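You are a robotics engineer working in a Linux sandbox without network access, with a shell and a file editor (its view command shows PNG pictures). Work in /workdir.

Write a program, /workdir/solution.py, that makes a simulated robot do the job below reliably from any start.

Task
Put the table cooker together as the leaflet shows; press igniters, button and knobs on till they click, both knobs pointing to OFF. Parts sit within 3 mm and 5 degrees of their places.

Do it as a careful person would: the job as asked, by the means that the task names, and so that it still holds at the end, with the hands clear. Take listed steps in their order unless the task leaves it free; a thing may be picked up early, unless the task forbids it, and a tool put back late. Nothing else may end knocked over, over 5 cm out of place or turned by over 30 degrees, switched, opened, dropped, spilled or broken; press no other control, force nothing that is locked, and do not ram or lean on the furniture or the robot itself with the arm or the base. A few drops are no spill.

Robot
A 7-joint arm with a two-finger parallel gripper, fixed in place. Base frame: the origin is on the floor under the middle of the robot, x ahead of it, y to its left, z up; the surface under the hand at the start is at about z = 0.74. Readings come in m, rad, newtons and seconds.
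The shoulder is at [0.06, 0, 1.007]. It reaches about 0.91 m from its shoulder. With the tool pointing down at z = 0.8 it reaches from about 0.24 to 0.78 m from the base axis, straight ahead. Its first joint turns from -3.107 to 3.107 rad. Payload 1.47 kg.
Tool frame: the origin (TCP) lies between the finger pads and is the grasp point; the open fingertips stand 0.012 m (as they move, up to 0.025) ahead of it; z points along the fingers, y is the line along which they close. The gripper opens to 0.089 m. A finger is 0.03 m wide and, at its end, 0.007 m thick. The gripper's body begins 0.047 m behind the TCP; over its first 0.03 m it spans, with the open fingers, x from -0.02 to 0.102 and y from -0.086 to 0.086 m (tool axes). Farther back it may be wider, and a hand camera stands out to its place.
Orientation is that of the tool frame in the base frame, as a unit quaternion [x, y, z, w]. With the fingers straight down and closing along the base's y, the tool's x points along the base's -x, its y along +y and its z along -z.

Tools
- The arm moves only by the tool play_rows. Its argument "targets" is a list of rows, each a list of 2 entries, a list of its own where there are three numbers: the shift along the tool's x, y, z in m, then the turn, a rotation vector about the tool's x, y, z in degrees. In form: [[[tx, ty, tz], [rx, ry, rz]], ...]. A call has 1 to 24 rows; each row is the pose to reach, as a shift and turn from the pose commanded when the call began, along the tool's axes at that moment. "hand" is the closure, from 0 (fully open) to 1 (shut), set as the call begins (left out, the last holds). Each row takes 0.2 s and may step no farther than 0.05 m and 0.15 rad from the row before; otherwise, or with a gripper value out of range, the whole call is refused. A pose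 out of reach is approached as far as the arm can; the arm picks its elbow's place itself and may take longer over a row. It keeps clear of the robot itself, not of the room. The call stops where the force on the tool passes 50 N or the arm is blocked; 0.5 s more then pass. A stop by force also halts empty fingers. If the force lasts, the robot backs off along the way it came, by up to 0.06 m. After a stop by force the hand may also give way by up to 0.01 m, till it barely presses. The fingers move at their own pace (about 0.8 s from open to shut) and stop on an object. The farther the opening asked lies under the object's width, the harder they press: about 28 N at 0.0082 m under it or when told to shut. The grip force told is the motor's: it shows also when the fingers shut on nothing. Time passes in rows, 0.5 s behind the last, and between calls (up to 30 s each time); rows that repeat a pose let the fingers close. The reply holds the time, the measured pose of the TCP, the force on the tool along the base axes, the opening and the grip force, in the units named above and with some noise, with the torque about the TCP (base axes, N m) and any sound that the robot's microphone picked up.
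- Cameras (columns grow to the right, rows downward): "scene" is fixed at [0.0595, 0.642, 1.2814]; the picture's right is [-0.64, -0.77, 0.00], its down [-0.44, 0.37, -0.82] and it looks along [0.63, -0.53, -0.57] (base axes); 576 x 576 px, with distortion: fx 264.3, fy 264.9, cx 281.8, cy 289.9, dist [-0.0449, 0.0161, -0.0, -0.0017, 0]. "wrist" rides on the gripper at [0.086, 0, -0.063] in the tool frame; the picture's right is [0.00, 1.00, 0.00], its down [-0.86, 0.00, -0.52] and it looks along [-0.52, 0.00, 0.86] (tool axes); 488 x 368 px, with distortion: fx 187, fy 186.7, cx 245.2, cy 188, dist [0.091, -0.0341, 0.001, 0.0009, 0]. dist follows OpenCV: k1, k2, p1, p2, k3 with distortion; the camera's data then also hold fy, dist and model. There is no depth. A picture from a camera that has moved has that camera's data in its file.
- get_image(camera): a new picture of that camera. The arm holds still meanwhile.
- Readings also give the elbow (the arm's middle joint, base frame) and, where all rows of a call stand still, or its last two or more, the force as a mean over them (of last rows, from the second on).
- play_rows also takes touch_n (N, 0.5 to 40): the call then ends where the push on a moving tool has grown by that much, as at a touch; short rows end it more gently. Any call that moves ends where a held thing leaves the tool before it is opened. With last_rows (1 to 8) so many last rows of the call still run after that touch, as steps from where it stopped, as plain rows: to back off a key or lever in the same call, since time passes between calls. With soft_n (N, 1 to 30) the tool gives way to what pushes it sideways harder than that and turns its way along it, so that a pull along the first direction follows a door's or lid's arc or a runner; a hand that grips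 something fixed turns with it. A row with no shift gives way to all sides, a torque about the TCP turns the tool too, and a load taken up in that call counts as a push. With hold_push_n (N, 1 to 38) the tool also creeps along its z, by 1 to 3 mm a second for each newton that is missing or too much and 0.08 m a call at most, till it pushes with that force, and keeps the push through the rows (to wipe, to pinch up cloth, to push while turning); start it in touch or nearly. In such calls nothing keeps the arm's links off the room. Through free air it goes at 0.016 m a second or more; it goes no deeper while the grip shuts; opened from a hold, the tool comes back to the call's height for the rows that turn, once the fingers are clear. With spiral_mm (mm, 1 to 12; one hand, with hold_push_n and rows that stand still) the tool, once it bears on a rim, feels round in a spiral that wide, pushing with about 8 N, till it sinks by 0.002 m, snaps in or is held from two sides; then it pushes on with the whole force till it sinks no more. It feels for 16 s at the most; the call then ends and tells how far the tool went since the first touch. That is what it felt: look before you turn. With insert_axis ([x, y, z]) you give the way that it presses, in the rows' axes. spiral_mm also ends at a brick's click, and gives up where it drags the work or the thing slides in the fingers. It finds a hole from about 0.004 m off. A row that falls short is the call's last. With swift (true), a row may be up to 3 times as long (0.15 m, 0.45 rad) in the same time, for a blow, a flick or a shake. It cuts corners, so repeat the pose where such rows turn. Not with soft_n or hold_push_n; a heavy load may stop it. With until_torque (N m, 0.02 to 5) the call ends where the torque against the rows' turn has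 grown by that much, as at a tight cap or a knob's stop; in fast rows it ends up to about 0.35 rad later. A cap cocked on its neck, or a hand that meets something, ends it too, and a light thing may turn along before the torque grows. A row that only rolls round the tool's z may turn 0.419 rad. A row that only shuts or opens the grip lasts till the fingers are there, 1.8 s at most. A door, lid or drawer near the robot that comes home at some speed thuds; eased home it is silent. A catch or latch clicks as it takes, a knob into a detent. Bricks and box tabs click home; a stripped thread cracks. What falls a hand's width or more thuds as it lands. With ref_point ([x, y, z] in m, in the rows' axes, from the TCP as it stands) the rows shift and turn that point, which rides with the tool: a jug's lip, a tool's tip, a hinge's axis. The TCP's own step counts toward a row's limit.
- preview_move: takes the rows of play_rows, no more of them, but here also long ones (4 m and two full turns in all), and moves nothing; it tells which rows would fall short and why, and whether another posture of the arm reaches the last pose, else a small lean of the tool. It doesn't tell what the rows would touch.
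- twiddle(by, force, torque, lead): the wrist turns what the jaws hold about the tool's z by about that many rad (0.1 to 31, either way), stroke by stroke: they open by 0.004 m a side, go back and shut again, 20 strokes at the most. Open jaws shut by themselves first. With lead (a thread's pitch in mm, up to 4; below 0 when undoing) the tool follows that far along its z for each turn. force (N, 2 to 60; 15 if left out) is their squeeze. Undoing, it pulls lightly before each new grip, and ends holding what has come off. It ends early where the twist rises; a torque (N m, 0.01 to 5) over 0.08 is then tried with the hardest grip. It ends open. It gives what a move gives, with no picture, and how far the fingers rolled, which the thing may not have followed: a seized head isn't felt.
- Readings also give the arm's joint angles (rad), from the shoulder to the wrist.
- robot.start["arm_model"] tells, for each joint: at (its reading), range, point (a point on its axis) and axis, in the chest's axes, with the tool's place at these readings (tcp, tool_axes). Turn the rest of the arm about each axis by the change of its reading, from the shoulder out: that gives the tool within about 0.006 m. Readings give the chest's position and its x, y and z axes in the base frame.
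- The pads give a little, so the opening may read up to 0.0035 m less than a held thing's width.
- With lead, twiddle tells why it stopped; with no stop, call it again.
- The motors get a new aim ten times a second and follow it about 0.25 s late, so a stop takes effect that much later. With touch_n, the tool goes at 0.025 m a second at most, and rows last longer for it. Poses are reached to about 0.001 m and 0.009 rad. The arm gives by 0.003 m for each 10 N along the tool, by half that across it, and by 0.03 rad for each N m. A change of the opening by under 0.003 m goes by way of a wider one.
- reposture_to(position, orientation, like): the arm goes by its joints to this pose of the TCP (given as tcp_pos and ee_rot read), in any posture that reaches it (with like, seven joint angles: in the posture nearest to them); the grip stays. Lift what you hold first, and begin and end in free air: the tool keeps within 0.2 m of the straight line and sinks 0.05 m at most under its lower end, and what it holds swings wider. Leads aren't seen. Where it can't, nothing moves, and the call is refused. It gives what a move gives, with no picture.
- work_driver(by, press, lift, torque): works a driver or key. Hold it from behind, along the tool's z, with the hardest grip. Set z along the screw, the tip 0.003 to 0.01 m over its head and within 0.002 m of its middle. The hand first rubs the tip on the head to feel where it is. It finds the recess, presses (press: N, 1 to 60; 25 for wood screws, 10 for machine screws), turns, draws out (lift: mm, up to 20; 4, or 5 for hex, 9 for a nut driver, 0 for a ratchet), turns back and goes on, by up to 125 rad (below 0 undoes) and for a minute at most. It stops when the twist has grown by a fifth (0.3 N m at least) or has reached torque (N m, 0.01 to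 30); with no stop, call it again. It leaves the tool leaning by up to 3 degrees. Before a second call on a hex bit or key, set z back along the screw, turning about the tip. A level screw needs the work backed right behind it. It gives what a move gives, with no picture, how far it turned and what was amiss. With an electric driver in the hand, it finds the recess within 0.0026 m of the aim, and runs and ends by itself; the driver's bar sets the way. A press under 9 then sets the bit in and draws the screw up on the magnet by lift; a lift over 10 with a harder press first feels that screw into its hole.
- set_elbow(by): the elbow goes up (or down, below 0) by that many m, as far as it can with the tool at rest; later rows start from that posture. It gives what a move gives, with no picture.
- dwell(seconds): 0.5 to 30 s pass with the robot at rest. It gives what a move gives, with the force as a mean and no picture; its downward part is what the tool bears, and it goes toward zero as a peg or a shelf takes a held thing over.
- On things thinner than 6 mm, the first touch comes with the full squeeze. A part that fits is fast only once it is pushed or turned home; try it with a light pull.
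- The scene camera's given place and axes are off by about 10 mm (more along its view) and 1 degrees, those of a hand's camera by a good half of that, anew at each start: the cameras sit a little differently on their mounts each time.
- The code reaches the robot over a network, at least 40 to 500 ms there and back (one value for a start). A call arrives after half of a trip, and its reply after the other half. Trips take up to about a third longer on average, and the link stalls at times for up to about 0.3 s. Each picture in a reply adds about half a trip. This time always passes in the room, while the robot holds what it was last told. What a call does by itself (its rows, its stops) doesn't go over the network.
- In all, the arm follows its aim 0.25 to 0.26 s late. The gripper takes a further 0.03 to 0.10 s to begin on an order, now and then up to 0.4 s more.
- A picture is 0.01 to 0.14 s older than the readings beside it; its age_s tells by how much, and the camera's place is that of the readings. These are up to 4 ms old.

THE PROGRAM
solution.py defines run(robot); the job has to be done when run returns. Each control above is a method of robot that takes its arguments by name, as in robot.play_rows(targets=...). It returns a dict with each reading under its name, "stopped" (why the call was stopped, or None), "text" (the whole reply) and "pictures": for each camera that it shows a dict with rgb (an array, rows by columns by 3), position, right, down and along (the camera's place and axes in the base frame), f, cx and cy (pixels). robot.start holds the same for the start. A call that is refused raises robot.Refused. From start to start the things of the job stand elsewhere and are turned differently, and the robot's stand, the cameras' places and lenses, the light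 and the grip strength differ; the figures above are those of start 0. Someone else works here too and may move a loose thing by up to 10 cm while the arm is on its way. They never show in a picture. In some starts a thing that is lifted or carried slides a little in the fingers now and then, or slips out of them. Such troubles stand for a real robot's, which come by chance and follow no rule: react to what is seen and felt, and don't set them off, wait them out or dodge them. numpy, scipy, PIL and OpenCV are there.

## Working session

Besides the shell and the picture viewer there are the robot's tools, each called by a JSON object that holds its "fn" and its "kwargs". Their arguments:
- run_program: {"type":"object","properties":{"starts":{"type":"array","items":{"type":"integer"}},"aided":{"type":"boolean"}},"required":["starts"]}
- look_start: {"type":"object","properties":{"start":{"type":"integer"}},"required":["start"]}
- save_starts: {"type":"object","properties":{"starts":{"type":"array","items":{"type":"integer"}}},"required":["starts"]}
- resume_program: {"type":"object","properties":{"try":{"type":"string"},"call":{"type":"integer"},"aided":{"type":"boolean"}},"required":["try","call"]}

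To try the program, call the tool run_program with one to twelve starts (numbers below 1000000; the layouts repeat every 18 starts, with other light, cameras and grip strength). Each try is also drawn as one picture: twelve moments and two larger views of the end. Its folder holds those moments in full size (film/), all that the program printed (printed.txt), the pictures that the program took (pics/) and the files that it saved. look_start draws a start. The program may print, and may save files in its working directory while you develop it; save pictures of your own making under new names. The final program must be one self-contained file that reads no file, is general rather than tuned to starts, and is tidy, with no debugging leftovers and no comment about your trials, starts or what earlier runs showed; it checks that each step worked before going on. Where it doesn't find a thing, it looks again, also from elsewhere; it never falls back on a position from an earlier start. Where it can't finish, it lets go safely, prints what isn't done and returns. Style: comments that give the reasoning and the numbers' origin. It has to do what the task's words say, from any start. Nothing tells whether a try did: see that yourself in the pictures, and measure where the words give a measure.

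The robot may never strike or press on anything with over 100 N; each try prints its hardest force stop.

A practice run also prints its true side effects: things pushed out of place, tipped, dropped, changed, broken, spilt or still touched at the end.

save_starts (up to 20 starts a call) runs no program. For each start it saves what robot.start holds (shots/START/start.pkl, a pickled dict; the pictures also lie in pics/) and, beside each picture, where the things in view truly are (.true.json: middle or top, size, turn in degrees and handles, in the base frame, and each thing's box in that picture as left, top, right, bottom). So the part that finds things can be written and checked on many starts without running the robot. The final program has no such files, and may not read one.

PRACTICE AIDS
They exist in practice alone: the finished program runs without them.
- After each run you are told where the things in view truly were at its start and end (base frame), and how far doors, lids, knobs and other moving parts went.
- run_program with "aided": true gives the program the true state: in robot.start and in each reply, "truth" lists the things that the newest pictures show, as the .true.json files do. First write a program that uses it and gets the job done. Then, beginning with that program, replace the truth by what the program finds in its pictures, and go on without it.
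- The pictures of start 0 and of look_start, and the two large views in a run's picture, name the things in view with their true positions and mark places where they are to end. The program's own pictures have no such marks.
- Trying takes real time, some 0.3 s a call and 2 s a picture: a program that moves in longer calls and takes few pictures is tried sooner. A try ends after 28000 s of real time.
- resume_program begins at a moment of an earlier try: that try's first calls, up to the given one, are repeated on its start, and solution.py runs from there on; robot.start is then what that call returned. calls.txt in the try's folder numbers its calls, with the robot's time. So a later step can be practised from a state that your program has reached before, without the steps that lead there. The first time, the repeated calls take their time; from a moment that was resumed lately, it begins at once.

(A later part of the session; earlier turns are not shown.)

```bash
cd /workdir/dev; cat src/h_grips.py
```

```text
# ------------------------------------------------------------- choosing a grip

HALF_FINGER, LEAST_PAD = 0.015, 2.5 * MM      # a spot lies at least so far within the pads
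APPROACH_GAP, RELEASE_GAP = 5.5 * MM, 3 * MM  # between each open pad and the part
HOVER = 0.055                                 # from here the camera sees the part in the middle of its picture
TIGHT, ROOMY = 1.1 * MM, 4 * MM               # the hand is placed to about 1 mm
HALT_DROPS = 0, 1.5 * MM                      # a part that falls no farther stays upright
LEANS = np.array([0, 10, -10, 20, -20, 30, -30, 40, -40, 48, -48, 56, -56, 64, -64]) * DEG


class Grip:
    """The tool's pose on a part (tool, in the part's frame), with the spot that the pads close on.
    The grips of one family differ only by a turn that leaves the part looking the same."""

    def __init__(self, tool, spot, width, cost=0.0, family=None, gap=APPROACH_GAP):
        self.tool, self.spot, self.width, self.cost, self.family = tool, spot, width, cost, family or self
        self.part, self.ready = tool.inverse(), self.opening(gap)
        self.margin = TIGHT if gap == APPROACH_GAP else 0  # a last resort goes by touch

    def opening(self, gap):
        return min(self.width + 2 * gap, OPEN)

    def slid(self, x):
        """This grip after the part has shifted by x[:3] and turned about the spot by x[3:], in tool axes."""
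        spot = Pose(self.part(self.spot))
        return Grip((spot.varied(x) @ spot.inverse() @ self.part).inverse(), self.spot, self.width)


def pad_depth(lean, aside, depth):
    """How far behind the fingers' end a spot lies that is by aside off their middle, toward their lower
    corner, and by depth over that corner."""
    return (depth - (HALF_FINGER - aside) * abs(np.sin(lean))) / np.cos(lean)


def pinch_pose(spot, closing, lean, aside, on_pad, width):
    """The tool that closes on the spot along the heading closing, leaned about that line."""
    R = hand_down(closing + np.pi / 2, lean * level(closing + np.pi))
    return Pose(spot - R @ [aside * np.sign(lean), 0, fingertip(width) - on_pad], R)


def standing_grips(part):
    for pinch, lean in itertools.product(part.kind.pinches, LEANS):
        aside = min(0.02 * abs(np.sin(lean)), 9 * MM)
        for closing, (rank, depth), flip in itertools.product(pinch.headings, enumerate(pinch.depths),
                                                              (0, np.pi) if pinch.spot[:2].any() else (0,)):
            spot, on_pad = spin(closing) @ pinch.spot, pad_depth(lean, aside, depth)
            if on_pad >= LEAST_PAD:
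                family = pinch, lean, depth, flip, closing if part.kind is KNOB else 0
                yield Grip(pinch_pose(spot, closing + flip, lean, aside, on_pad, pinch.width), spot, pinch.width,
                           pinch.cost + 1.2 * abs(lean) + 0.1 * rank, family)


def lying_grips(part):
    """Grips across a part that lies on its side, with the fingers' corners at least 1.4 mm over the ground."""
    barrel, along = part.kind.barrel, heading(part.pose.axis)
    for lean, side, aside, up in itertools.product(LEANS, SIDES, np.array([-8, 0, 8, 12.3]) * MM, (0.79, 0.65, 0.48)):
        spot = (barrel.z0 + up * (barrel.z1 - barrel.z0)) * UP
        on_pad = min(pad_depth(lean, aside, barrel.r1 - 1.4 * MM), 7 * MM)
        if on_pad >= LEAST_PAD and (lean or not aside):
            tool = pinch_pose(part.pose(spot), along + side * np.pi / 2, lean, aside, on_pad, 2 * barrel.r1)
            yield Grip(part.pose.inverse() @ tool, spot, 2 * barrel.r1, 0.5 * abs(lean) + 20 * abs(aside) + 1.4 * up)


def end_grips(part):
    """Grips on the top and the foot of a tipped part: a disc by its upper edge, any other on its axis."""
    kind, barrel, highest = part.kind, part.kind.barrel, heading(part.pose.R[2])
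    low, high, off = (barrel.z0, barrel.z1, barrel.r1 - 4 * MM) if kind.disc else (0, kind.shape.height, 0)
    for side, swing, on_pad in itertools.product(SIDES, LEANS[:9], (5 * MM, 3 * MM)):
        out = level(highest + swing)
        spot, R = off * out + (low + high) / 2 * UP, np.column_stack([np.cross(side * UP, -out), side * UP, -out])
        yield Grip(Pose(spot + (fingertip(high - low) - on_pad) * out, R), spot, high - low,
                   0.5 * abs(swing) - 50 * on_pad + (0.3 if kind.disc else 2.5))


def usual_grips(part):
    yield from lying_grips(part) if part.pose.lying else standing_grips(part)
    if part.pose.lying or part.kind.disc and part.pose.tilt > 35 * DEG:
        yield from end_grips(part)


def cramped_grips(part):
    """The usual grips with the fingers barely open, and with the part near either side of the pads."""
    for grip, shift in itertools.product(usual_grips(part), np.array([0, 4, -4, 8, -8, 12, -12]) * MM):
        tool, family = grip.tool @ Pose([shift, 0, 0]), (grip.family, shift)
        if abs(tool.local(grip.spot)[0]) <= HALF_FINGER - LEAST_PAD:
            for gap, cost in ((3 * MM, 0), (MM, 0.5)):
                yield Grip(tool, grip.spot, grip.width, grip.cost + cost + 20 * abs(shift), family, gap)


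def rising(tool):
    """The way up that keeps a part between the pads."""
    return unit(UP - tool.R[:, 1] * tool.R[2, 1])


class Plan:
    """A grip and where it takes the part: to goal, or by drop over it if the fingers have no room there."""

    def __init__(self, grip, goal, drop):
        self.grip, self.goal, self.drop = grip, goal, drop


class Planner:
    def __init__(self, mover):
        self.mover, self.arm, self.table = mover, mover.arm, mover.table

    def posture_cost(self, tool):
        """The camera is best kept off the robot's side, where the last joint runs out, and the arm well
        away from its full stretch and from singular postures, which a strong lean leads through."""
        lean = angle_between(tool.axis, -UP)
        if lean > 66 * DEG or not (self.mover.reaches(tool) and self.mover.reaches(tool.raised(HOVER))):
            return np.inf
        roll, spare, agility = abs(self.arm.roll(tool)), self.arm.spare_reach(tool), self.arm.agility(tool)
        return (0.04 * roll + 0.7 * max(roll - 2.2, 0) + 0.2 * lean + 1.5 * max(lean - 50 * DEG, 0)
                + 12 * max(0.03 - spare, 0) + 13 * max(2 * STIFF - agility, 0))

    def least_room(self, tool, widths, part):
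        room = np.inf
        for width in widths:
            room = min(room, self.mover.room(tool, width, [part])) if room >= 0 else room
        return room

    def pick_cost(self, part, grip):
        """What the lack of room costs, around the hand at the part and on its way down, and the lack of sight."""
        tool = part.pose @ grip.tool
        room = self.least_room(tool, (grip.ready, grip.width), part)
        if room < grip.margin:
            return np.inf
        fingers = tool(hand_points(round(grip.ready / MM)))
        if any(part.clearance(fingers + height * rising(tool)) < grip.margin for height in (0, 0.006)):
            return np.inf
        for height, needed in zip((0.008, 0.025, HOVER), (TIGHT, ROOMY, 2 * ROOMY) if grip.margin else (0, 0, ROOMY)):
            if self.mover.room(tool.shifted(height * rising(tool)), grip.ready, [part]) < needed:
                return np.inf
        blind = not self.mover.in_sight(part.pose.p + 5 * MM * UP, tool.shifted(HOVER * rising(tool)))
        return 0.1 * max(ROOMY - room, 0) / MM + 0.4 * blind + (room < TIGHT)

    def best_place(self, part, grip, goals, drops):
        """The cost of the best of the goals for this grip, the tool's pose there and the least drop that
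        leaves the fingers room."""
        widths, best, compared = (grip.opening(RELEASE_GAP), grip.width), (np.inf, None, 0), 0
        tools = [goal @ grip.tool for goal in goals]
        for posture, tool in sorted(zip(map(self.posture_cost, tools), tools), key=lambda option: option[0]):
            if posture >= best[0] - 0.03 or compared > 6:
                break
            if (self.least_room(tool.raised(drops[-1]), widths, part) >= TIGHT
                    and self.mover.room(tool.raised(HOVER), widths[0], [part]) > 2 * ROOMY):
                rooms = ((self.least_room(tool.raised(drop), widths, part), drop) for drop in drops)
                room, drop = next(option for option in rooms if option[0] >= TIGHT)
                cost, compared = posture + 0.05 * (drop + max(ROOMY - room, 0)) / MM, compared + 1
                if cost < best[0]:
                    best = cost, tool, drop
        return best

    def ranked(self, part, grips, avoid):
        """The grips that the arm can reach, each with a first cost, the cheapest first.  Grips like those to
        avoid cost more."""
        options = []
        for grip in grips:
            tool = part.pose @ grip.tool
            tried = sum(angle_between(tool.R[:, 0], other.R[:, 0]) < 20 * DEG for other in avoid)
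            options.append((grip.cost + self.posture_cost(tool) + 0.5 * tried, grip))
        return sorted((option for option in options if option[0] < np.inf), key=lambda option: option[0])

    def plan(self, part, options, pick_cost, goals, drops):
        """The cheapest of the options that takes the part to one of the goals, or None.  The search ends
        where no further grip can do clearly better."""
        places, best = {}, (np.inf, None)
        for cost, grip in options:
            least = min([place[0] for place in places.values()], default=0)
            if cost + (least if best[1] else 0) >= best[0] - 0.05:
                break
            if cost + places.get(grip.family, [0])[0] < best[0]:
                cost += pick_cost(part, grip)
                if cost < best[0]:
                    if grip.family not in places:
                        places[grip.family] = self.best_place(part, grip, goals, drops)
                    more, tool, drop = places[grip.family]
                    if cost + more < best[0]:
                        best = cost + more, Plan(grip, tool @ grip.part, drop)
        return best[1]

    def targets(self, part, seat):
        """Where a part may be taken, the better places first: the goals, the drops and whether that is its seat.
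        A lying part is first stood up and measured anew."""
        if not part.pose.lying:
            # A part that is let go early must already be 3 mm deep in its hole.
            drops = [0] if seat.clicks else spread(0, min(seat.entry - 3 * MM, 8 * MM), MM)
            yield [self.table.cooker.pose @ Pose(seat.pose.p, spin(yaw)) for yaw in seat.yaws], drops, True
        for goals in self.halts(part):
            yield goals, HALT_DROPS, False

    def free_spots(self, part, count, reach=0.45):
        """Flat, empty places on the boards or beside the cooker, about so far from the shoulder."""
        points = self.table.cooker.pose(grid(0.15, 0.42, 0.02).reshape(-1, 3) - [0.02, 0, COOKER_HEIGHT])
        origins, axes = self.table.resting(points, part.shape.radius + 0.015)
        rims = np.min([self.table.resting(points + 0.03 * level(a), MM)[0][:, 2] for a in QUARTERS], 0)
        spots = []
        for origin in origins[(axes[:, 2] > 0.9999) & (rims > origins[:, 2] - MM)]:
            room = min(body.clearance(origin[None] + 0.01 * UP, 0.2) for body in self.table.screens(part))
            if room > part.shape.radius + 0.012:
                spots.append((abs(norm((origin - self.arm.shoulder)[:2]) - reach) - 2 * min(room, 0.11), origin))
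        chosen = []
        for _, origin in sorted(spots, key=lambda spot: spot[0]):
            if len(chosen) < count and all(norm(origin - other) > 0.05 for other in chosen):
                chosen.append(origin)
        return chosen

    def ledges(self, part):
        """Places along the sides of the cooker's top, where the corner of a leaning finger can hang over."""
        spots = [self.table.cooker.pose(np.array([x, side * (0.164 - part.kind.foot), 0]))
                 for x in (-0.08, -0.05) for side in SIDES]
        return [spot for spot in spots if self.table.clearance(spot[None] + 0.025 * UP, [part]) > 0.02]

    def halts(self, part):
        """Sets of poses on free places, the better ones first: upright; so steep that the part still falls on its
        foot; or on its side with its top toward the robot, so that a hand that leans outward can stand it up."""
        shape, along = part.shape, heading(part.pose.axis)

        def resting(spot, tilt, yaw):
            R = spin(yaw - along) @ align(part.pose.axis, turn(tilt * level(along + np.pi / 2)) @ UP) @ part.pose.R
            lowest = min(tube.z0 * np.cos(tilt) - tube.r1 * np.sin(tilt) for tube in part.kind.round_shape.solids)
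            return Pose(spot - lowest * UP - shape.height / 2 * R[:, 2] * [1, 1, 0], R)

        spots = self.free_spots(part, 4) + (self.ledges(part) if part.pose.lying else [])
        yield [resting(spot, 0, yaw) for spot in spots for yaw in ALL_ROUND[::2]]
        steep = 0.72 * np.arctan2(shape.radius, shape.height / 2)  # at the full angle it would balance on its rim
        if part.pose.tilt > 35 * DEG and part.kind is not IGNITER:
            yield [resting(spot, steep, yaw) for spot in spots[:4] for yaw in ALL_ROUND[::2]]
        if part.pose.lying:  # the leaning hand's wrist needs room, so these places lie farther out
            goals = [resting(spot, np.pi / 2, self.arm.bearing(spot) + np.pi + yaw)
                     for spot in self.free_spots(part, 8, 0.6) for yaw in np.array([0, 40, -40]) * DEG]
            yield [goal for goal in goals if self.can_stand_up(Part(part.kind, goal))] or goals

    def can_stand_up(self, part):
        """Whether a lying part can be gripped from within 35 degrees of its top."""
        return any(angle_between(grip.tool.axis, -UP) < 35 * DEG and self.posture_cost(part.pose @ grip.tool) < 1
                   and self.pick_cost(part, grip) < 1 for grip in lying_grips(part))

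    def plan_move(self, part, seat, avoid):
        """The next move for a part, and whether that takes it to its seat.  Where the leaflet leaves no
        room at all, the hand may brush the outer 12 or 24 mm of the light sheet, which then slides a little."""
        leaflet = self.table.leaflet
        halves = (210, 198, 186) if leaflet and leaflet.clearance(part.middle[None], 0.1) < 0.1 else (210,)
        for grips, half in itertools.product((usual_grips, cramped_grips), halves):
            if leaflet:
                leaflet.shape = leaflet_shape(half)
            options, pick_cost = self.ranked(part, grips(part), avoid), lru_cache(maxsize=None)(self.pick_cost)
            for goals, drops, direct in self.targets(part, seat):
                if plan := self.plan(part, options, pick_cost, goals, drops):
                    return plan, direct
        raise Hopeless(f"there is no room to grip the {part.kind.name}")

    def plan_put_away(self, part, grip):
        """A free place for a part that is held in this way, or None."""
        for goals in self.halts(part):
            _, tool, drop = self.best_place(part, grip, goals, spread(0, 6 * MM, 2 * MM))
            if tool:
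                return Plan(grip, tool @ grip.part, drop)
        return None
```

```bash
cd /workdir/dev; sed -n 1,290p src/i_job.py
```

```text
# -------------------------------------------------------------------- the job

# Turn, forward lean and sideways lean (degrees) of the hand for the calibration's views.
CALIBRATION_VIEWS = (150, 0, 0), (90, 25, 0), (30, 0, 20), (-30, 30, 0), (-90, 0, -20), (-150, 0, 0)
# What the survey looks at (mm, cooker's frame); each view covers about 0.2 m all round.
SURVEY_SPOTS = ((230, 350), (40, 330), (-130, 380), (-160, 190), (-160, 0),
                (-160, -190), (-130, -380), (40, -330), (230, -350))
ATTEMPTS = 10


class Job:
    def __init__(self, robot):
        self.robot, self.arm, self.table = robot, Arm(robot), Table()
        self.mover = Mover(self.arm, self.table)
        self.planner = Planner(self.mover)
        self.seats, self.hold_width = leaflet_steps(), None
        self.misses = []  # the sightings on which the fingers closed in vain

    # ---- looking

    def overview(self, bearing):
        """New pictures of both cameras, with the hand well over the leaflet's height, in this direction."""
        arm, z = self.arm, self.table.z + 0.42
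        high = Pose(0.42 * level(bearing) + z * UP, hand_down(bearing, -0.5 * level(bearing + np.pi / 2)))
        with suppress(NoWay):
            arm.follow(arm.rows_to(self.mover.lifted(arm.pose, z)))
            arm.follow(arm.rows_to(high))
        return [arm.look_scene(), arm.look()]

    def calibration_views(self, target):
        arm, views = self.arm, []
        side = -np.sign(arm.angles[6]) or 1  # the hand begins on the side that it is already turned to
        for swing, pitch, sway in np.array(CALIBRATION_VIEWS) * DEG:
            yaw = arm.bearing(target) + side * swing
            R = hand_down(yaw, sway * level(yaw) - pitch * level(yaw + np.pi / 2))
            with suppress(NoWay):
                self.mover.travel(Pose(target - R @ (np.array([-0.08, 0, 0.225]) + arm.mount.camera.p), R))
                views.append(arm.look())
        return views

    def find_cooker(self):
        """Finds the cooker and the leaflet, and calibrates the hand camera.  Returns the views of the cooker."""
        table, mount, start = self.table, self.arm.mount, self.robot.start
        for bearing in (None, 0, 50 * DEG, -50 * DEG):
            far = ([View(start["pictures"]["scene"]), View(start["pictures"]["wrist"], mount, start)]
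                   if bearing is None else self.overview(bearing))
            rough, score = spot_cooker(far, table.z + COOKER_HEIGHT)
            if score > 0.3:
                table.cooker, table.frame = Body(COOKER, rough), rough
                views = self.calibration_views(rough.p)
                if len(views) > 2 and (pose := calibrate(mount, views, spot_cooker(views, rough.p[2])[0])):
                    break
            print("The cooker is not to be made out; looking again.")
        else:
            raise Hopeless("the cooker is not to be found")
        table.frame = table.cooker.pose = pose
        table.z = pose.p[2] - COOKER_HEIGHT
        far[1].update()
        leaflet = spot_leaflet(far + views, pose) or spot_leaflet(self.overview(self.arm.bearing(pose.p)) + views, pose)
        if leaflet:
            table.leaflet = Body(LEAFLET, leaflet)
            fit_leaflet(views, table)
        return views

    def survey(self, more_views=(), offset=(0, 0), missing=None):
        """Looks over the whole table and notes the boards and every loose part.  A missing kind is also
        sought as if it had fallen; that finds much that isn't there, so each find gets a close look."""
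        table, cooker = self.table, self.table.cooker.pose
        spots = [cooker(np.array([x + offset[0], y + offset[1] * np.sign(y), -50]) * MM) for x, y in SURVEY_SPOTS]
        if norm(spots[-1] - self.arm.pose.p) < norm(spots[0] - self.arm.pose.p):
            spots.reverse()
        views = [view for view in (self.mover.look_at(spot, 0.25) for spot in spots) if view]
        if not views:
            raise NoWay("the arm can't get over the table")
        if table.grey is None:
            table.grey = table_grey(views, table)
        if table.leaflet:
            fit_leaflet([*views, *more_views], table)
        table.boards = list(find_boards(views, table))
        table.parts = [part for part in table.parts if part.seat]
        area = cooker(grid(0.31, 0.56, 2.5 * MM) + [0.06, 0, -0.045])
        table.parts += sightings(self.wanted(), [*views, *more_views], table, area, table.screens())
        if missing and not any(part.score > SURE for part in self.loose(missing)):
            fallen = sightings([missing], views, table, area, table.screens(), 8, fallen=True)
            known = [part for part in table.parts if part.kind is missing]
            for part in [part for part in fallen if self.credible(part) and not any(map(part.overlaps, known))][:3]:
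                if self.inspect(part) in self.loose(missing):
                    break

    def credible(self, part):
        """What the fingers have twice failed to find is something else that looks like it."""
        return sum(miss.kind is part.kind and norm(miss.middle - part.middle) < 0.012 for miss in self.misses) < 2

    def loose(self, kind):
        return [part for part in self.table.parts if part.kind is kind and not part.seat and self.credible(part)]

    def wanted(self):
        return [kind for kind in KINDS if any(seat.kind is kind and not seat.part for seat in self.seats)]

    def search_around(self, point, span):
        """Takes a new look at the loose parts around a point, where something is not as it was."""
        table = self.table
        point = np.array([*point[:2], table.z + 0.015])
        views = self.mover.close_ups(point, 0.24)
        if views:
            table.parts = [part for part in table.parts
                           if part.seat or np.abs(part.pose.p - point)[:2].max() > span - 0.01]
            area = point + grid(span, span, 2.5 * MM)
            table.parts += sightings(self.wanted(), views, table, area, table.screens(), 1)

    def search_fallen(self, kind, point, span):
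        """Looks around a point for a part that may lie in any way.  Notes it and returns it, or None."""
        table = self.table
        point = np.array([*point[:2], table.heights(point[None], [table.cooker])[0] + 0.01])
        views = self.mover.close_ups(point, 0.13 + span + kind.shape.radius / 2)
        area = point + grid(span, span, 1.5 * MM if span < 0.03 else 2.5 * MM)
        found = sightings([kind], views, table, area, table.screens(), 8, fallen=True) if views else []
        found = [part for part in found if not any(other.kind is kind and norm(other.middle - part.middle) < 8 * MM
                                                   for other in table.parts)]
        log("fallen", [(np.round(p.middle, 3).tolist(), round(p.pose.tilt / DEG), round(heading(p.pose.axis) / DEG), round(p.score, 2)) for p in found[:3]])
        if found and (found[0].score > 0.33 or span > 0.03):
            found[0].inspected = span < 0.03
            table.parts.append(found[0])
            return found[0]
        return None

    def inspect(self, part):
        """Looks at a doubtful part closely; returns what is really there, or None."""
        self.table.parts = [other for other in self.table.parts if other is not part]
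        return self.search_fallen(part.kind, part.middle, 0.026 if part.kind.disc else 0.018)

    def locate(self, seat):
        """A loose part for this seat.  If none is known, the table is surveyed again, from other places."""
        def merit(part):
            on_cooker = part.middle[2] > self.table.z + 0.04  # there it is in the way
            return on_cooker + min(part.score, 0.5) - 0.1 * norm(part.pose.p - self.seat_pose(seat).p)

        for offset in ((0, 0), (50, 40), (-30, -60), None):
            if not offset:
                self.misses.clear()
            while loose := self.loose(seat.kind):
                part = max(loose, key=merit)
                if part.inspected or part.score > SURE and part.kind is not IGNITER and part.pose.tilt < 25 * DEG:
                    return part
                self.inspect(part)
            if offset:
                print(f"No loose {seat.kind.name} is known; looking over the table again.")
                self.survey(offset=offset, missing=seat.kind)
        raise Hopeless(f"no loose {seat.kind.name} is to be found")

    def still_there(self, part, view):
        """False if the view shows the part's place well, and no such part on it."""
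        shifts = grid(3 * MM, 3 * MM, MM).reshape(-1, 3)
        match, seen = edge_scores(part.shape, part.pose, view, shifts, self.table.screens(part))
        near = norm(part.pose.p - view.camera.p) < (0.2 if part.kind is IGNITER else 0.27)
        return not (near and seen.mean() > 0.6 and (match / (seen + 0.05)).max() < 0.14)

    def seat_pose(self, seat):
        return self.table.cooker.pose @ seat.pose

    def fit_cooker(self, view):
        """The cooker's pose near the known one, the share of its edges that fit, and the share in sight."""
        table = self.table
        pose, shares = fit_pose(COOKER, table.cooker.pose, [view], np.array(FLAT) / 8, (3, 2, 1.5), table.parts)
        return pose, *shares[0]

    def follow_cooker(self, view):
        """Notes where the cooker now stands; it is loose, and may have been pushed.  Returns how it has moved."""
        table, before = self.table, self.table.cooker.pose
        pose, share, _ = self.fit_cooker(view)
        log("cooker", np.round(before.local(pose.p) / MM, 1), round(share, 2))
        if share < 0.4:
            self.arm.shift(0.12 * UP)
            views, shifts, turns = [self.arm.look()], grid(0.024, 0.024, 1.5 * MM), turns_about(UP, 6, 1.5)
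            rough = spot_cooker([*views, self.arm.look_scene()], before.p[2])[0]
            fits = [fit_pose(COOKER, best_match(COOKER, start, views, shifts, turns)[0], views, FLAT, (3, 2, 1.5))
                    for start in (before, rough)]
            pose, shares = max(fits, key=lambda fit: fit[1][0, 0])
            if shares[0, 0] < 0.4:
                raise Trouble("the cooker is not to be made out")
        if norm(pose.p - before.p) < 1.3 * MM and angle_between(pose.R[:, 0], before.R[:, 0]) < 0.6 * DEG:
            return Pose()
        table.cooker.pose, moved = pose, pose @ before.inverse()
        for part in table.parts:
            if part.seat:
                part.pose = moved @ part.pose
        return moved

    # ---- handling

    def hover(self, part, grip):
        """Goes over the part with the fingers ready and measures its pose from there.  Returns whether
        the grip still suits: a knob, for one, may turn out to point the other way."""
        tool, table = part.pose @ grip.tool, self.table
        self.mover.travel(tool.shifted(HOVER * rising(tool)), hand=closure(grip.ready))
        view, screens = self.arm.look(), table.screens(part)
        _, share, in_sight = self.fit_cooker(view)
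        if share < 0.2 and in_sight > 0.1:
            self.follow_cooker(self.mover.look_at(table.cooker.pose.p, 0.25) or view)
            raise Trouble("the cooker was no longer where it had been seen")
        gone = [other for other in table.parts if not other.seat and not self.still_there(other, view)]
        table.parts = [other for other in table.parts if other not in gone]
        for other in gone:
            if other.score > SURE or other is part:
                self.search_around(other.pose.p, 0.125)
                raise Trouble(f"the {other.kind.name} was no longer where it had been seen")
        if seen_edges(part.shape, part.pose, view, screens)[2] < 0.4:
            return True
        start = best_match(part.shape, part.pose, [view], grid(4 * MM, 4 * MM, 0.8 * MM), screens=screens)[0]
        seen = fit_part(part.kind, part.pose, [view] + part.views[:2], table, screens)
        if norm(start.p - part.pose.p) > 2.5 * MM:
            seen = max(seen, fit_part(part.kind, start, [view], table, screens), key=lambda fit: fit.score)
        log("hover", np.round((seen.pose.p - part.pose.p) / MM, 1), round(seen.pose.tilt / DEG), round(part.score, 2), round(seen.score, 2), len(seen.views))
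        if seen.score < PLAUSIBLE:
            if not self.inspect(part):
                self.search_around(part.pose.p, 0.125)
            raise Trouble("from close by it didn't look as before")
        before, part.pose, part.views = part.pose, seen.pose, seen.views
        return norm(seen.pose.p - before.p) < 3 * MM and norm(turn_vector(seen.pose.R @ before.R.T)) < 8 * DEG

    def pick(self, part, grip):
        arm, tool = self.arm, part.pose @ grip.tool
        way = rising(tool)
        arm.follow(arm.rows_to(tool.shifted(0.03 * way), 0.015))
        arm.settle(tool.p + 0.03 * way, MM)
        touched = arm.shift(tool.p - arm.pose.p, 4 * MM, touch_n=6)
        if not touched:
            arm.settle(tool.p, 0.7 * MM)
        if norm(tool.p - arm.pose.p) > 2.5 * MM:
            log("short by", np.round((tool.p - arm.pose.p) / MM, 1), touched)
            arm.shift(HOVER * way)
            if touched:
                self.search_around(part.pose.p, 0.125)
            raise Trouble("the fingers met something on their way down" if touched else "the arm fell short of it")
        if touched or arm.push > 2.5:  # fingers that bear on something would jam as they shut
            arm.shift((MM + GIVE * max(arm.push, 0)) * way)
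        arm.set_hand(0)
        log("grip", round(arm.width / MM, 1), round(grip.width / MM, 1), np.round(tool.local(arm.pose.p) / MM, 1), arm.reply["ft_force"])
        if abs(arm.width + MM - grip.width) > 3.5 * MM:
            found, part.inspected, part.score = arm.width, False, 0.4
            self.misses.append(Part(part.kind, part.pose))
            arm.set_hand(max(grip.ready, found + 0.006))
            arm.shift(HOVER * way)
            self.search_around(part.pose.p, 0.125)
            raise Trouble(f"the fingers closed to {found / MM:.0f} mm instead of {grip.width / MM:.0f} mm")
        # The pads centre the part between them; along them it stays where it stood.
        off = arm.pose.local(part.pose(grip.spot)) - grip.part(grip.spot)
        self.mover.held, self.mover.grip = part, grip.slid(np.array([off[0], 0, off[2], 0, 0, 0]))
        self.hold_width = arm.width
        arm.shift(0.015 * way, 5 * MM)
        arm.shift((HOVER - 0.015) * UP, 0.02)

    def measure_grip(self, view):
        """Measures how the part sits in the fingers: it can slide along the pads and turn about their
        line.  Returns whether it has done so."""
        part, grip, tool = self.mover.held, self.mover.grip, view.tool
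        if abs(self.arm.width - self.hold_width) > 4 * MM:
            raise Lost("the fingers have closed on less than they held")
        slides = grid(8 * MM, 6 * MM, MM).reshape(-1, 3)[:, [0, 2, 1]] + 2 * MM * UP
        sight, starts = unit(grip.part(grip.spot) - self.arm.mount.camera.p), []

        def doubt(slide):  # one view tells depth poorly, and the pads hide a sliver of a thin part's flanks
            return (slide @ sight / 0.015) ** 2

        for pivot in spread(-20 * DEG, 20 * DEG, 4 * DEG):
            match, seen = edge_scores(part.shape, tool @ grip.slid(np.array([0, 0, 0, 0, pivot, 0])).part, view,
                                      slides @ tool.R.T, count=160)
            scores = match / np.maximum(seen, 0.4) - doubt(slides) - 8 * norm(slides) - 0.2 * abs(pivot)
            starts.append((scores.max(), np.array([*slides[scores.argmax()], 0, pivot, 0])))
        fits = []
        # A pose far from the expected one has to fit clearly better to be believed.
        for start, handicap in ((np.zeros(6), 0), (max(starts, key=lambda start: start[0])[1], 0.17)):
            x, shares = fit_edges(part.shape, [view], lambda x, view: (tool @ grip.slid(start + x).part, view.camera),
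                                  [0.002, 0.0005, 0.001, 0.02, 0.05, 0.02], (3, 2, 1.5, 1))
            fits.append((shares[0, 0] - handicap - doubt((start + x)[:3]), start + x))
        merit, x = max(fits, key=lambda fit: fit[0])
        moved = norm(grip.slid(x).part(part.shape.surface) - grip.part(part.shape.surface)).mean()
        log("in hand", np.round([f[0] for f in fits], 2), np.round(x[:3] / MM, 1), np.round(x[3:] / DEG, 1), round(moved / MM, 1))
        if merit < 0.2:
            raise Trouble("it is not to be made out in the fingers")
        # A small part in the fingers' shadow is measured to 1.5 mm; where it stood, it was to 0.3 mm.
        if moved > 1.8 * MM or part.shape.radius > 0.04:
            self.mover.grip = grip.slid(x)
        part.pose = tool @ self.mover.grip.part
        if part.kind is KNOB and mark_contrast(part.pose, [view]) < -0.4:
            raise Trouble("its mark is at the other end")
        return moved > 2.5 * MM
```

```bash
cd /workdir/dev; sed -n 291,540p src/i_job.py; cat rec.py e6.py drop.py; find /workdir/runs -name rec.pkl | head -80; du -sh /workdir
```

```text
    def carry(self, plan, lift):
        """Takes the held part over its goal, till it has come there without sliding; returns the view."""
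        mover = self.mover
        for _ in range(4):
            mover.travel((plan.goal @ mover.grip.tool).raised(lift))
            view = self.arm.look()
            if not self.measure_grip(view):
                return view
            tool = plan.goal @ mover.grip.tool
            room = mover.room(tool.raised(plan.drop + 2 * MM), self.arm.width, [mover.held])
            if room < 0 or not mover.reaches(tool, 0):
                break
        raise Trouble("it has slid in the fingers")

    def lower(self, tool, height):
        """Lowers the tool till it touches, at most to this height over the pose; returns its height over it."""
        self.arm.shift((tool.p[2] + height - self.arm.pose.p[2]) * UP, 1.5 * MM, touch_n=3)
        return self.arm.pose.p[2] - tool.p[2]

    def insert(self, seat, plan):
        """One try at setting the held part into its seat; returns whether it is in."""
        arm = self.arm
        plan.goal = self.follow_cooker(self.carry(plan, seat.entry + 0.022)) @ plan.goal
        tool, depth = plan.goal @ self.mover.grip.tool, plan.drop or -2 * MM
        if norm((tool.p - arm.pose.p)[:2]) > 0.01:
            return False
        over = tool.raised(seat.entry + 5 * MM)
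        arm.follow(arm.rows_to(over, 0.01))
        arm.settle(over.p)
        log("over", np.round((arm.pose.p - over.p) / MM, 1), np.round(turn_vector(arm.pose.R @ tool.R.T) / DEG, 1))
        arm.clicked = False
        height = self.lower(tool, depth)
        log("touch", round(height / MM, 1), "drop", round(plan.drop / MM, 1), arm.clicked)
        # A part that stops this high rests on the rim of its hole, or of its pin.
        rim = max(seat.entry - (4 if seat.clicks else 2.5) * MM, plan.drop + 1.8 * MM)
        if not arm.clicked and rim < height < seat.entry + 4 * MM:
            arm.play([arm.pose] * 4, hold_push_n=12, spiral_mm=4, insert_axis=(-UP @ arm.pose.R).tolist())
            height = arm.pose.p[2] - tool.p[2]
            log("spiral", np.round((arm.pose.p - tool.p) / MM, 1), arm.clicked, arm.reply["stopped"][:60] if arm.reply["stopped"] else None)
            if height < rim and not seat.clicks:  # the spiral has pushed the loose parts to the end of their play
                self.ease_off()
                arm.shift((tool.p - arm.pose.p) * [1, 1, 0], MM, touch_n=4)
                log("centred", np.round((arm.pose.p - tool.p) / MM, 1))
        if seat.clicks:
            home = arm.clicked or height < seat.entry - 2 * MM and self.press_home(tool)
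        else:
            if plan.drop + 1.5 * MM < height < seat.entry - 2 * MM:
                height = self.lower(tool, depth)
            home = height < seat.entry - 1.5 * MM
        if home:
            self.ease_off()
        else:
            arm.shift(0.02 * UP, 2 * MM, touch_n=8)
        return home

    def press_home(self, tool):
        """Presses the held part down till it clicks.  Without a click it may be beside its pin, so it gets a
        light pull; if it holds, it may still be jammed askew, so it is gripped afresh and pressed once more."""
        arm = self.arm
        for afresh in (False, True):
            if afresh:
                arm.set_hand(self.mover.grip.opening(1.5 * MM))
                self.lower(tool, 1.5 * MM)
                arm.set_hand(0)
            arm.shift((tool.p[2] - 6 * MM - arm.pose.p[2]) * UP, MM, touch_n=20)
            log("push", np.round((arm.pose.p - tool.p) / MM, 1), arm.clicked, arm.reply["ft_force"])
            if arm.clicked:
                return True
            self.ease_off()
            pulled = arm.shift(6 * MM * UP, MM, touch_n=5)
            log("pull", np.round((arm.pose.p - tool.p) / MM, 1), pulled)
            if not pulled:
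                return False
        return arm.pose.p[2] - tool.p[2] < 4 * MM

    def ease_off(self):
        """Takes back what the arm has given, or it would spring down as the fingers open."""
        for _ in range(3):
            if self.arm.push > 4:
                self.arm.shift(GIVE * (self.arm.push - 2) * UP)

    def release(self):
        part, grip, arm = self.mover.held, self.mover.grip, self.arm
        part.pose, part.views, part.inspected, part.score = arm.pose @ grip.part, [], False, 0.4
        arm.set_hand(grip.opening(RELEASE_GAP))
        self.mover.held = None
        arm.shift(0.015 * rising(arm.pose), 5 * MM)
        arm.shift((HOVER - 0.015) * UP, 0.02)

    def set_down(self, plan):
        """Puts the held part on a free place."""
        tool = plan.goal @ self.mover.grip.tool
        self.mover.travel(tool.raised(0.025))
        self.lower(tool, plan.drop - 3 * MM)
        log("set down", round((self.arm.pose.p[2] - tool.p[2]) / MM, 1), plan.drop)
        self.release()

    def in_place(self, seat, views, least):
        """Whether the views show the part in its seat, with at least this share of its edges.  Seen at a
        slant, a part that sits too high seems shifted."""
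        kind, goal, screens = seat.kind, seat.part.pose, self.table.screens(seat.part)
        start = best_match(kind.shape, goal, views, grid(8 * MM, 8 * MM, MM), screens=screens)[0]
        sway = min(0.05, 2 * MM / kind.foot) if kind is not IGNITER else 0.01
        fits = [fit_pose(kind.shape, pose, views, [0.002, 0.002, 0.0002, tilt, tilt, 0.1 if kind.period else 1e-5],
                         (2, 1.5, 1), screens) for pose, tilt in ((goal, 0.002), (goal, sway), (start, sway))]
        # Black on black, a cap's two rims can be mixed up and seem tilted: that has to fit clearly better.
        pose, shares = fits[np.argmax([fit[1][:, 0].mean() - handicap for fit, handicap in zip(fits, (0, 0.11, 0.12))])]
        off, turned = norm(pose.p - goal.p), norm(turn_vector(pose.R @ goal.R.T))
        log("seated", np.round(goal.local(pose.p) / MM, 1), np.round(turn_vector(pose.R @ goal.R.T) / DEG, 1), np.round([f[1][:, 0].mean() for f in fits], 2), round(mark_contrast(pose, views), 2) if kind is KNOB else "")
        return (shares[:, 0].mean() > least and off < 3 * MM and turned < 4.5 * DEG
                and (kind is not KNOB or mark_contrast(pose, views) > 0))

    def check(self, seat, views, least=0.25):
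        """Whether a fitted part sits; in doubt it is looked at from more sides.  If not, it counts as loose again."""
        part = seat.part
        if (self.in_place(seat, views, least + 0.12)
                or self.in_place(seat, self.mover.close_ups(part.middle, 0.16) or views, least)):
            return True
        if seat.clicks:
            raise Hopeless(f"the {seat.name} has clicked on, but doesn't look right")
        seat.part = part.seat = None
        self.inspect(part)
        return False

    def review(self, near=None):
        """Looks again at the loose parts of both burners, or of one that is near a point, as far as they
        lie open to view.  Returns whether any has been knocked out of its seat."""
        knocked = False
        for side in SIDES:
            well = self.table.cooker.pose(np.array([WELL_X, side * WELL_Y, 10]) * MM)
            seats = [seat for seat in self.seats if seat.part and not seat.clicks and seat.pose.p[1] * side > 0]
            if not seats or near is not None and norm((near - well)[:2]) > 0.13:
                continue
            views = self.mover.close_ups(well, 0.2)
            if views:
                self.follow_cooker(views[len(views) // 2])
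            for seat in seats:
                screens = self.table.screens(seat.part)
                shown = [view for view in views if seen_edges(seat.kind.shape, seat.part.pose, view, screens)[2] > 0.45]
                log("review", seat.name, len(shown))
                if shown and not self.check(seat, shown):
                    print(f"The {seat.name} is no longer in its place.")
                    knocked = True
        return knocked

    def fit(self, seat):
        """One go at a seat: either the part goes in, or it is brought to where it can be gripped for that."""
        part, tried = self.locate(seat), seat.tried
        for _ in range(3):
            plan, direct = self.planner.plan_move(part, seat, tried)
            tool = part.pose @ plan.grip.tool
            log(seat.name, "direct" if direct else "halt", "R", round(norm(part.pose.p[:2]), 2), "tilt", round(part.pose.tilt / DEG), "lean", round(angle_between(tool.axis, -UP) / DEG), round(angle_between((plan.goal @ plan.grip.tool).axis, -UP) / DEG), "roll", round(self.arm.roll(tool), 1), round(self.arm.roll(plan.goal @ plan.grip.tool), 1), np.round(plan.goal.p, 3))
            tried.append(tool)
            if self.hover(part, plan.grip):
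                break
            tried.pop()
        else:
            raise Trouble("each look showed it differently")
        self.pick(part, plan.grip)
        if not direct:
            self.carry(plan, 0.04)
            self.set_down(plan)
            tried.clear()
        elif any(self.insert(seat, plan) for _ in range(3)):
            self.release()
            seat.part, part.seat, part.pose = part, seat, plan.goal
            # A part that lies open to view shows over half of its edges; jammed askew, a third still fit.
            if not self.check(seat, [self.arm.look()], 0.25 if seat.clicks else 0.36):
                raise Trouble("it doesn't sit in its place")
        else:
            raise Trouble("it didn't go into its place")

    def free_hand(self, lost):
        """Looks for a part that has slipped out, or puts away what is still held."""
        part, mover = self.mover.held, self.mover
        if part and not lost:
            plan = self.planner.plan_put_away(part, mover.grip)
            if not plan:
                raise Hopeless(f"there is no free place for the {part.kind.name}")
            with suppress(Lost):
                return self.set_down(plan)
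        if part:
            # The loss is told a moment late, so the part lies somewhat back along the way.
            point = (self.arm.pose @ mover.grip.part).p
            back = (part.pose.p - point) * [1, 1, 0]
            log("lost at", np.round(point, 3), self.arm.width)
            mover.held = None
            self.table.parts.remove(part)
            self.arm.shift(0.03 * UP, hand=0)
            self.search_fallen(part.kind, point + unit(back) * min(norm(back), 0.06), 0.1)

    def recover(self, trouble):
        """After a step that went wrong: frees the hand, and looks at what the mishap may have moved."""
        where, touched = self.arm.pose.p, self.mover.held or isinstance(trouble, Bump)
        self.free_hand(isinstance(trouble, Lost))
        if isinstance(trouble, Bump):
            self.search_around(where, 0.125)
        if touched:
            self.review(where)

    @property
    def open_seats(self):
        return [seat for seat in self.seats if not seat.part]

    def assemble(self):
        """Fills the seats in their order, till a last look finds every part in its place."""
        trouble = None
        while self.open_seats or self.review():
            seat = self.open_seats[0]
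            seat.attempts += 1
            if seat.attempts > ATTEMPTS:
                raise Hopeless(f"{ATTEMPTS} attempts at the {seat.name} have failed")
            try:
                if trouble:
                    self.recover(trouble)
                trouble = None
                self.fit(self.open_seats[0])
            except Hopeless:
                raise
            except Trouble as error:
                print(f"{seat.name}: {error}")
                trouble = error

    def withdraw(self):
        """Leaves the hand empty and well above everything.  If no free place can be reached for a held
        part, it is let down on the cooker's middle."""
        arm, mover = self.arm, self.mover
        with suppress(Trouble):
            self.free_hand(False)
        with suppress(Trouble):
            if mover.held:
                over = Pose(self.table.cooker.pose(0.12 * UP), arm.pose.R)
                arm.follow(arm.rows_to(mover.lifted(arm.pose, over.p[2])))
                arm.follow(arm.rows_to(over))
                arm.shift(-0.12 * UP, 5 * MM, touch_n=3)
                self.release()
        with suppress(Trouble):
            arm.shift(max(self.table.z + 0.25 - arm.pose.p[2], 0) * UP, 0.02)


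def run(robot):
    job = Job(robot)
    try:
        job.survey(job.find_cooker())
        job.assemble()
    except (Trouble, robot.Refused) as trouble:
        print(f"Stopping: {trouble}")
    job.withdraw()
    names = ", ".join(seat.name for seat in job.open_seats)
    print(f"Not done: {names}." if names else "The cooker is assembled.")
import pickle, time as _time
_look, _scene = Arm.look, Arm.look_scene
REC = []
def _keep(view, arm):
    r = {k: arm.reply[k] for k in ("tcp_pos", "ee_rot", "width", "time_s") if k in arm.reply}
    REC.append(dict(picture=view.picture, reply=r, wrist=view.mount is not None, tag=TAG[0], rgb=view.rgb))
    return view
TAG = [""]
Arm.look = lambda self: _keep(_look(self), self)
Arm.look_scene = lambda self: _keep(_scene(self), self)
class Spy:
    def __init__(self, robot):
        self.r, self.start, self.Refused, self.truth, self.calls, self.states = robot, robot.start, robot.Refused, [], 0, []
    def __getattr__(self, name):
        def call(**kw):
            out = getattr(self.r, name)(**kw); self.calls += 1
            self.states.append((self.calls, name, len(kw.get('targets', ())), dict(kw), {k: out.get(k) for k in ('time_s', 'tcp_pos', 'ee_rot', 'joint angles', 'elbow', 'ft_force', 'width', 'stopped', 'heard')}))
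            if out.get("truth"): self.truth.append((len(REC), out["truth"]))
            return out
        return call
_play = Arm.play
def _play2(self, poses, **options):
    try:
        return _play(self, poses, **options)
    finally:
        r = self.reply
        if r.get("heard") and "snap" not in str(r["heard"]): log("heard", r["heard"])
        if r.get("would fall short") or "short by" in r["text"]: log("short:", r["text"][max(r["text"].find("short by") - 90, 0):][:130].replace("\n", " "))
        if r["stopped"] and not options.get("touch_n") and not options.get("spiral_mm"): log("stop:", r["stopped"])
Arm.play = _play2
import traceback
LOG = []
def log(*words):
    s = " ".join(str(w) for w in words); LOG.append(f"[{SPY[0].calls} p{len(REC)} t{JOB[0].arm.reply['time_s']:.0f}] " + s)
    if not str(words[0])[0].islower() or " " in str(words[0]): TAG[0] = str(words[0])[:28]
SPY, JOB = [None], [None]
_print = print
def print(*a):
    LOG.append("!! " + " ".join(str(w) for w in a)); _print(*a)
_init = Job.__init__
def _init2(self, robot):
    _init(self, robot); JOB[0] = self
Job.__init__ = _init2
_run = run
def run(robot):
    robot = SPY[0] = Spy(robot); t0 = _time.time()
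    try:
        _run(robot)
    except BaseException:
        LOG.append(traceback.format_exc()); _print(traceback.format_exc()[-700:])
    finally:
        pickle.dump(dict(start=robot.start, rec=REC, truth=robot.truth, states=robot.states), open("rec.pkl", "wb"))
        open("log.txt", "w").write("\n".join(LOG) + "\n")
        _print("calls", robot.calls, "time", JOB[0].arm.reply["time_s"], round(_time.time() - t0), "cpu", round(_time.process_time()))
_carry = Job.carry
RNG, DROPPED = [None], set()
def _carry2(self, plan, lift):
    seat = self.open_seats[0]
    if RNG[0] is None: RNG[0] = np.random.default_rng(int(abs(self.robot.start["ft_force"][0]) * 1e3 + abs(self.table.frame.p[1]) * 1e6))
    rng = RNG[0]
    if seat not in DROPPED and rng.random() < 0.4: DROPPED.add(seat)
    if seat not in DROPPED and norm(plan.goal.p - self.seat_pose(seat).p) < 0.01:
        DROPPED.add(seat)
        away = unit((self.arm.pose.p - plan.goal.p) * [1, 1, 0])
        off = spin(rng.uniform(-0.6, 0.6)) @ away * rng.uniform(0.012, 0.05)
        self.mover.travel((plan.goal @ self.mover.grip.tool).raised(lift + rng.uniform(0.0, 0.012)).shifted(off))
        self.mover.held.pose = self.arm.pose @ self.mover.grip.part
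        self.arm.set_hand(self.mover.grip.opening(0.008))
        self.arm.look()
        log("DROP", seat.name, np.round(off / MM), [(t["centre"], t["tilt"]) for t in self.arm.reply.get("truth") or [] if t["name"] == seat.kind.name])
        raise Lost("dropped on purpose")
    return _carry(self, plan, lift)
Job.carry = _carry2
_look3 = Arm.look
def _look4(self):
    view = _look3(self)
    if self.robot.truth: self.reply = dict(self.reply, truth=self.robot.truth[-1][1])
    return view
Arm.look = _look4
_assemble = Job.assemble
def _assemble2(self):
    while True:
        try:
            return _assemble(self)
        except Hopeless as error:
            if not self.open_seats: raise
            seat = self.open_seats[0]
            print("GAVE UP", seat.name, error)
            self.withdraw(); self.seats.remove(seat)
            if seat.kind in BODIES + CROWNS:
                self.seats = [s for s in self.seats if s.part or s.kind not in CROWNS + CAPS or s.pose.p[1] * seat.pose.p[1] < 0]
Job.assemble = _assemble2
/workdir/runs/007_start1/rec.pkl
/workdir/runs/029_start152/rec.pkl
/workdir/runs/028_start141/rec.pkl
/workdir/runs/010_start5/rec.pkl
/workdir/runs/013_start31/rec.pkl
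/workdir/runs/027_start134/rec.pkl
/workdir/runs/027_start133/rec.pkl
/workdir/runs/010_start7/rec.pkl
/workdir/runs/012_start6/rec.pkl
/workdir/runs/028_start148/rec.pkl
/workdir/runs/027_start140/rec.pkl
/workdir/runs/007_start9/rec.pkl
/workdir/runs/012_start13/rec.pkl
/workdir/runs/028_start147/rec.pkl
/workdir/runs/007_start8/rec.pkl
/workdir/runs/020_start87/rec.pkl
/workdir/runs/010_start4/rec.pkl
/workdir/runs/026_start131/rec.pkl
/workdir/runs/007_start14/rec.pkl
/workdir/runs/028_start146/rec.pkl
/workdir/runs/013_start24/rec.pkl
/workdir/runs/010_start10/rec.pkl
/workdir/runs/020_start84/rec.pkl
/workdir/runs/012_start15/rec.pkl
/workdir/runs/006_start0/rec.pkl
/workdir/runs/013_start32/rec.pkl
/workdir/runs/009_start0/rec.pkl
/workdir/runs/012_start11/rec.pkl
/workdir/runs/015_start13/rec.pkl
/workdir/runs/020_start89/rec.pkl
/workdir/runs/010_start2/rec.pkl
/workdir/runs/007_start2/rec.pkl
/workdir/runs/007_start13/rec.pkl
/workdir/runs/012_start17/rec.pkl
/workdir/runs/006_start3/rec.pkl
/workdir/runs/012_start12/rec.pkl
/workdir/runs/010_start3/rec.pkl
/workdir/runs/007_start6/rec.pkl
/workdir/runs/007_start4/rec.pkl
/workdir/runs/012_start5/rec.pkl
/workdir/runs/012_start8/rec.pkl
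/workdir/runs/016_start47/rec.pkl
/workdir/runs/010_start0/rec.pkl
/workdir/runs/007_start11/rec.pkl
/workdir/runs/007_start5/rec.pkl
/workdir/runs/012_start16/rec.pkl
/workdir/runs/007_start7/rec.pkl
/workdir/runs/015_start3/rec.pkl
/workdir/runs/009_start10/rec.pkl
/workdir/runs/010_start1/rec.pkl
/workdir/runs/007_start12/rec.pkl
/workdir/runs/028_start142/rec.pkl
1.6G	/workdir
```

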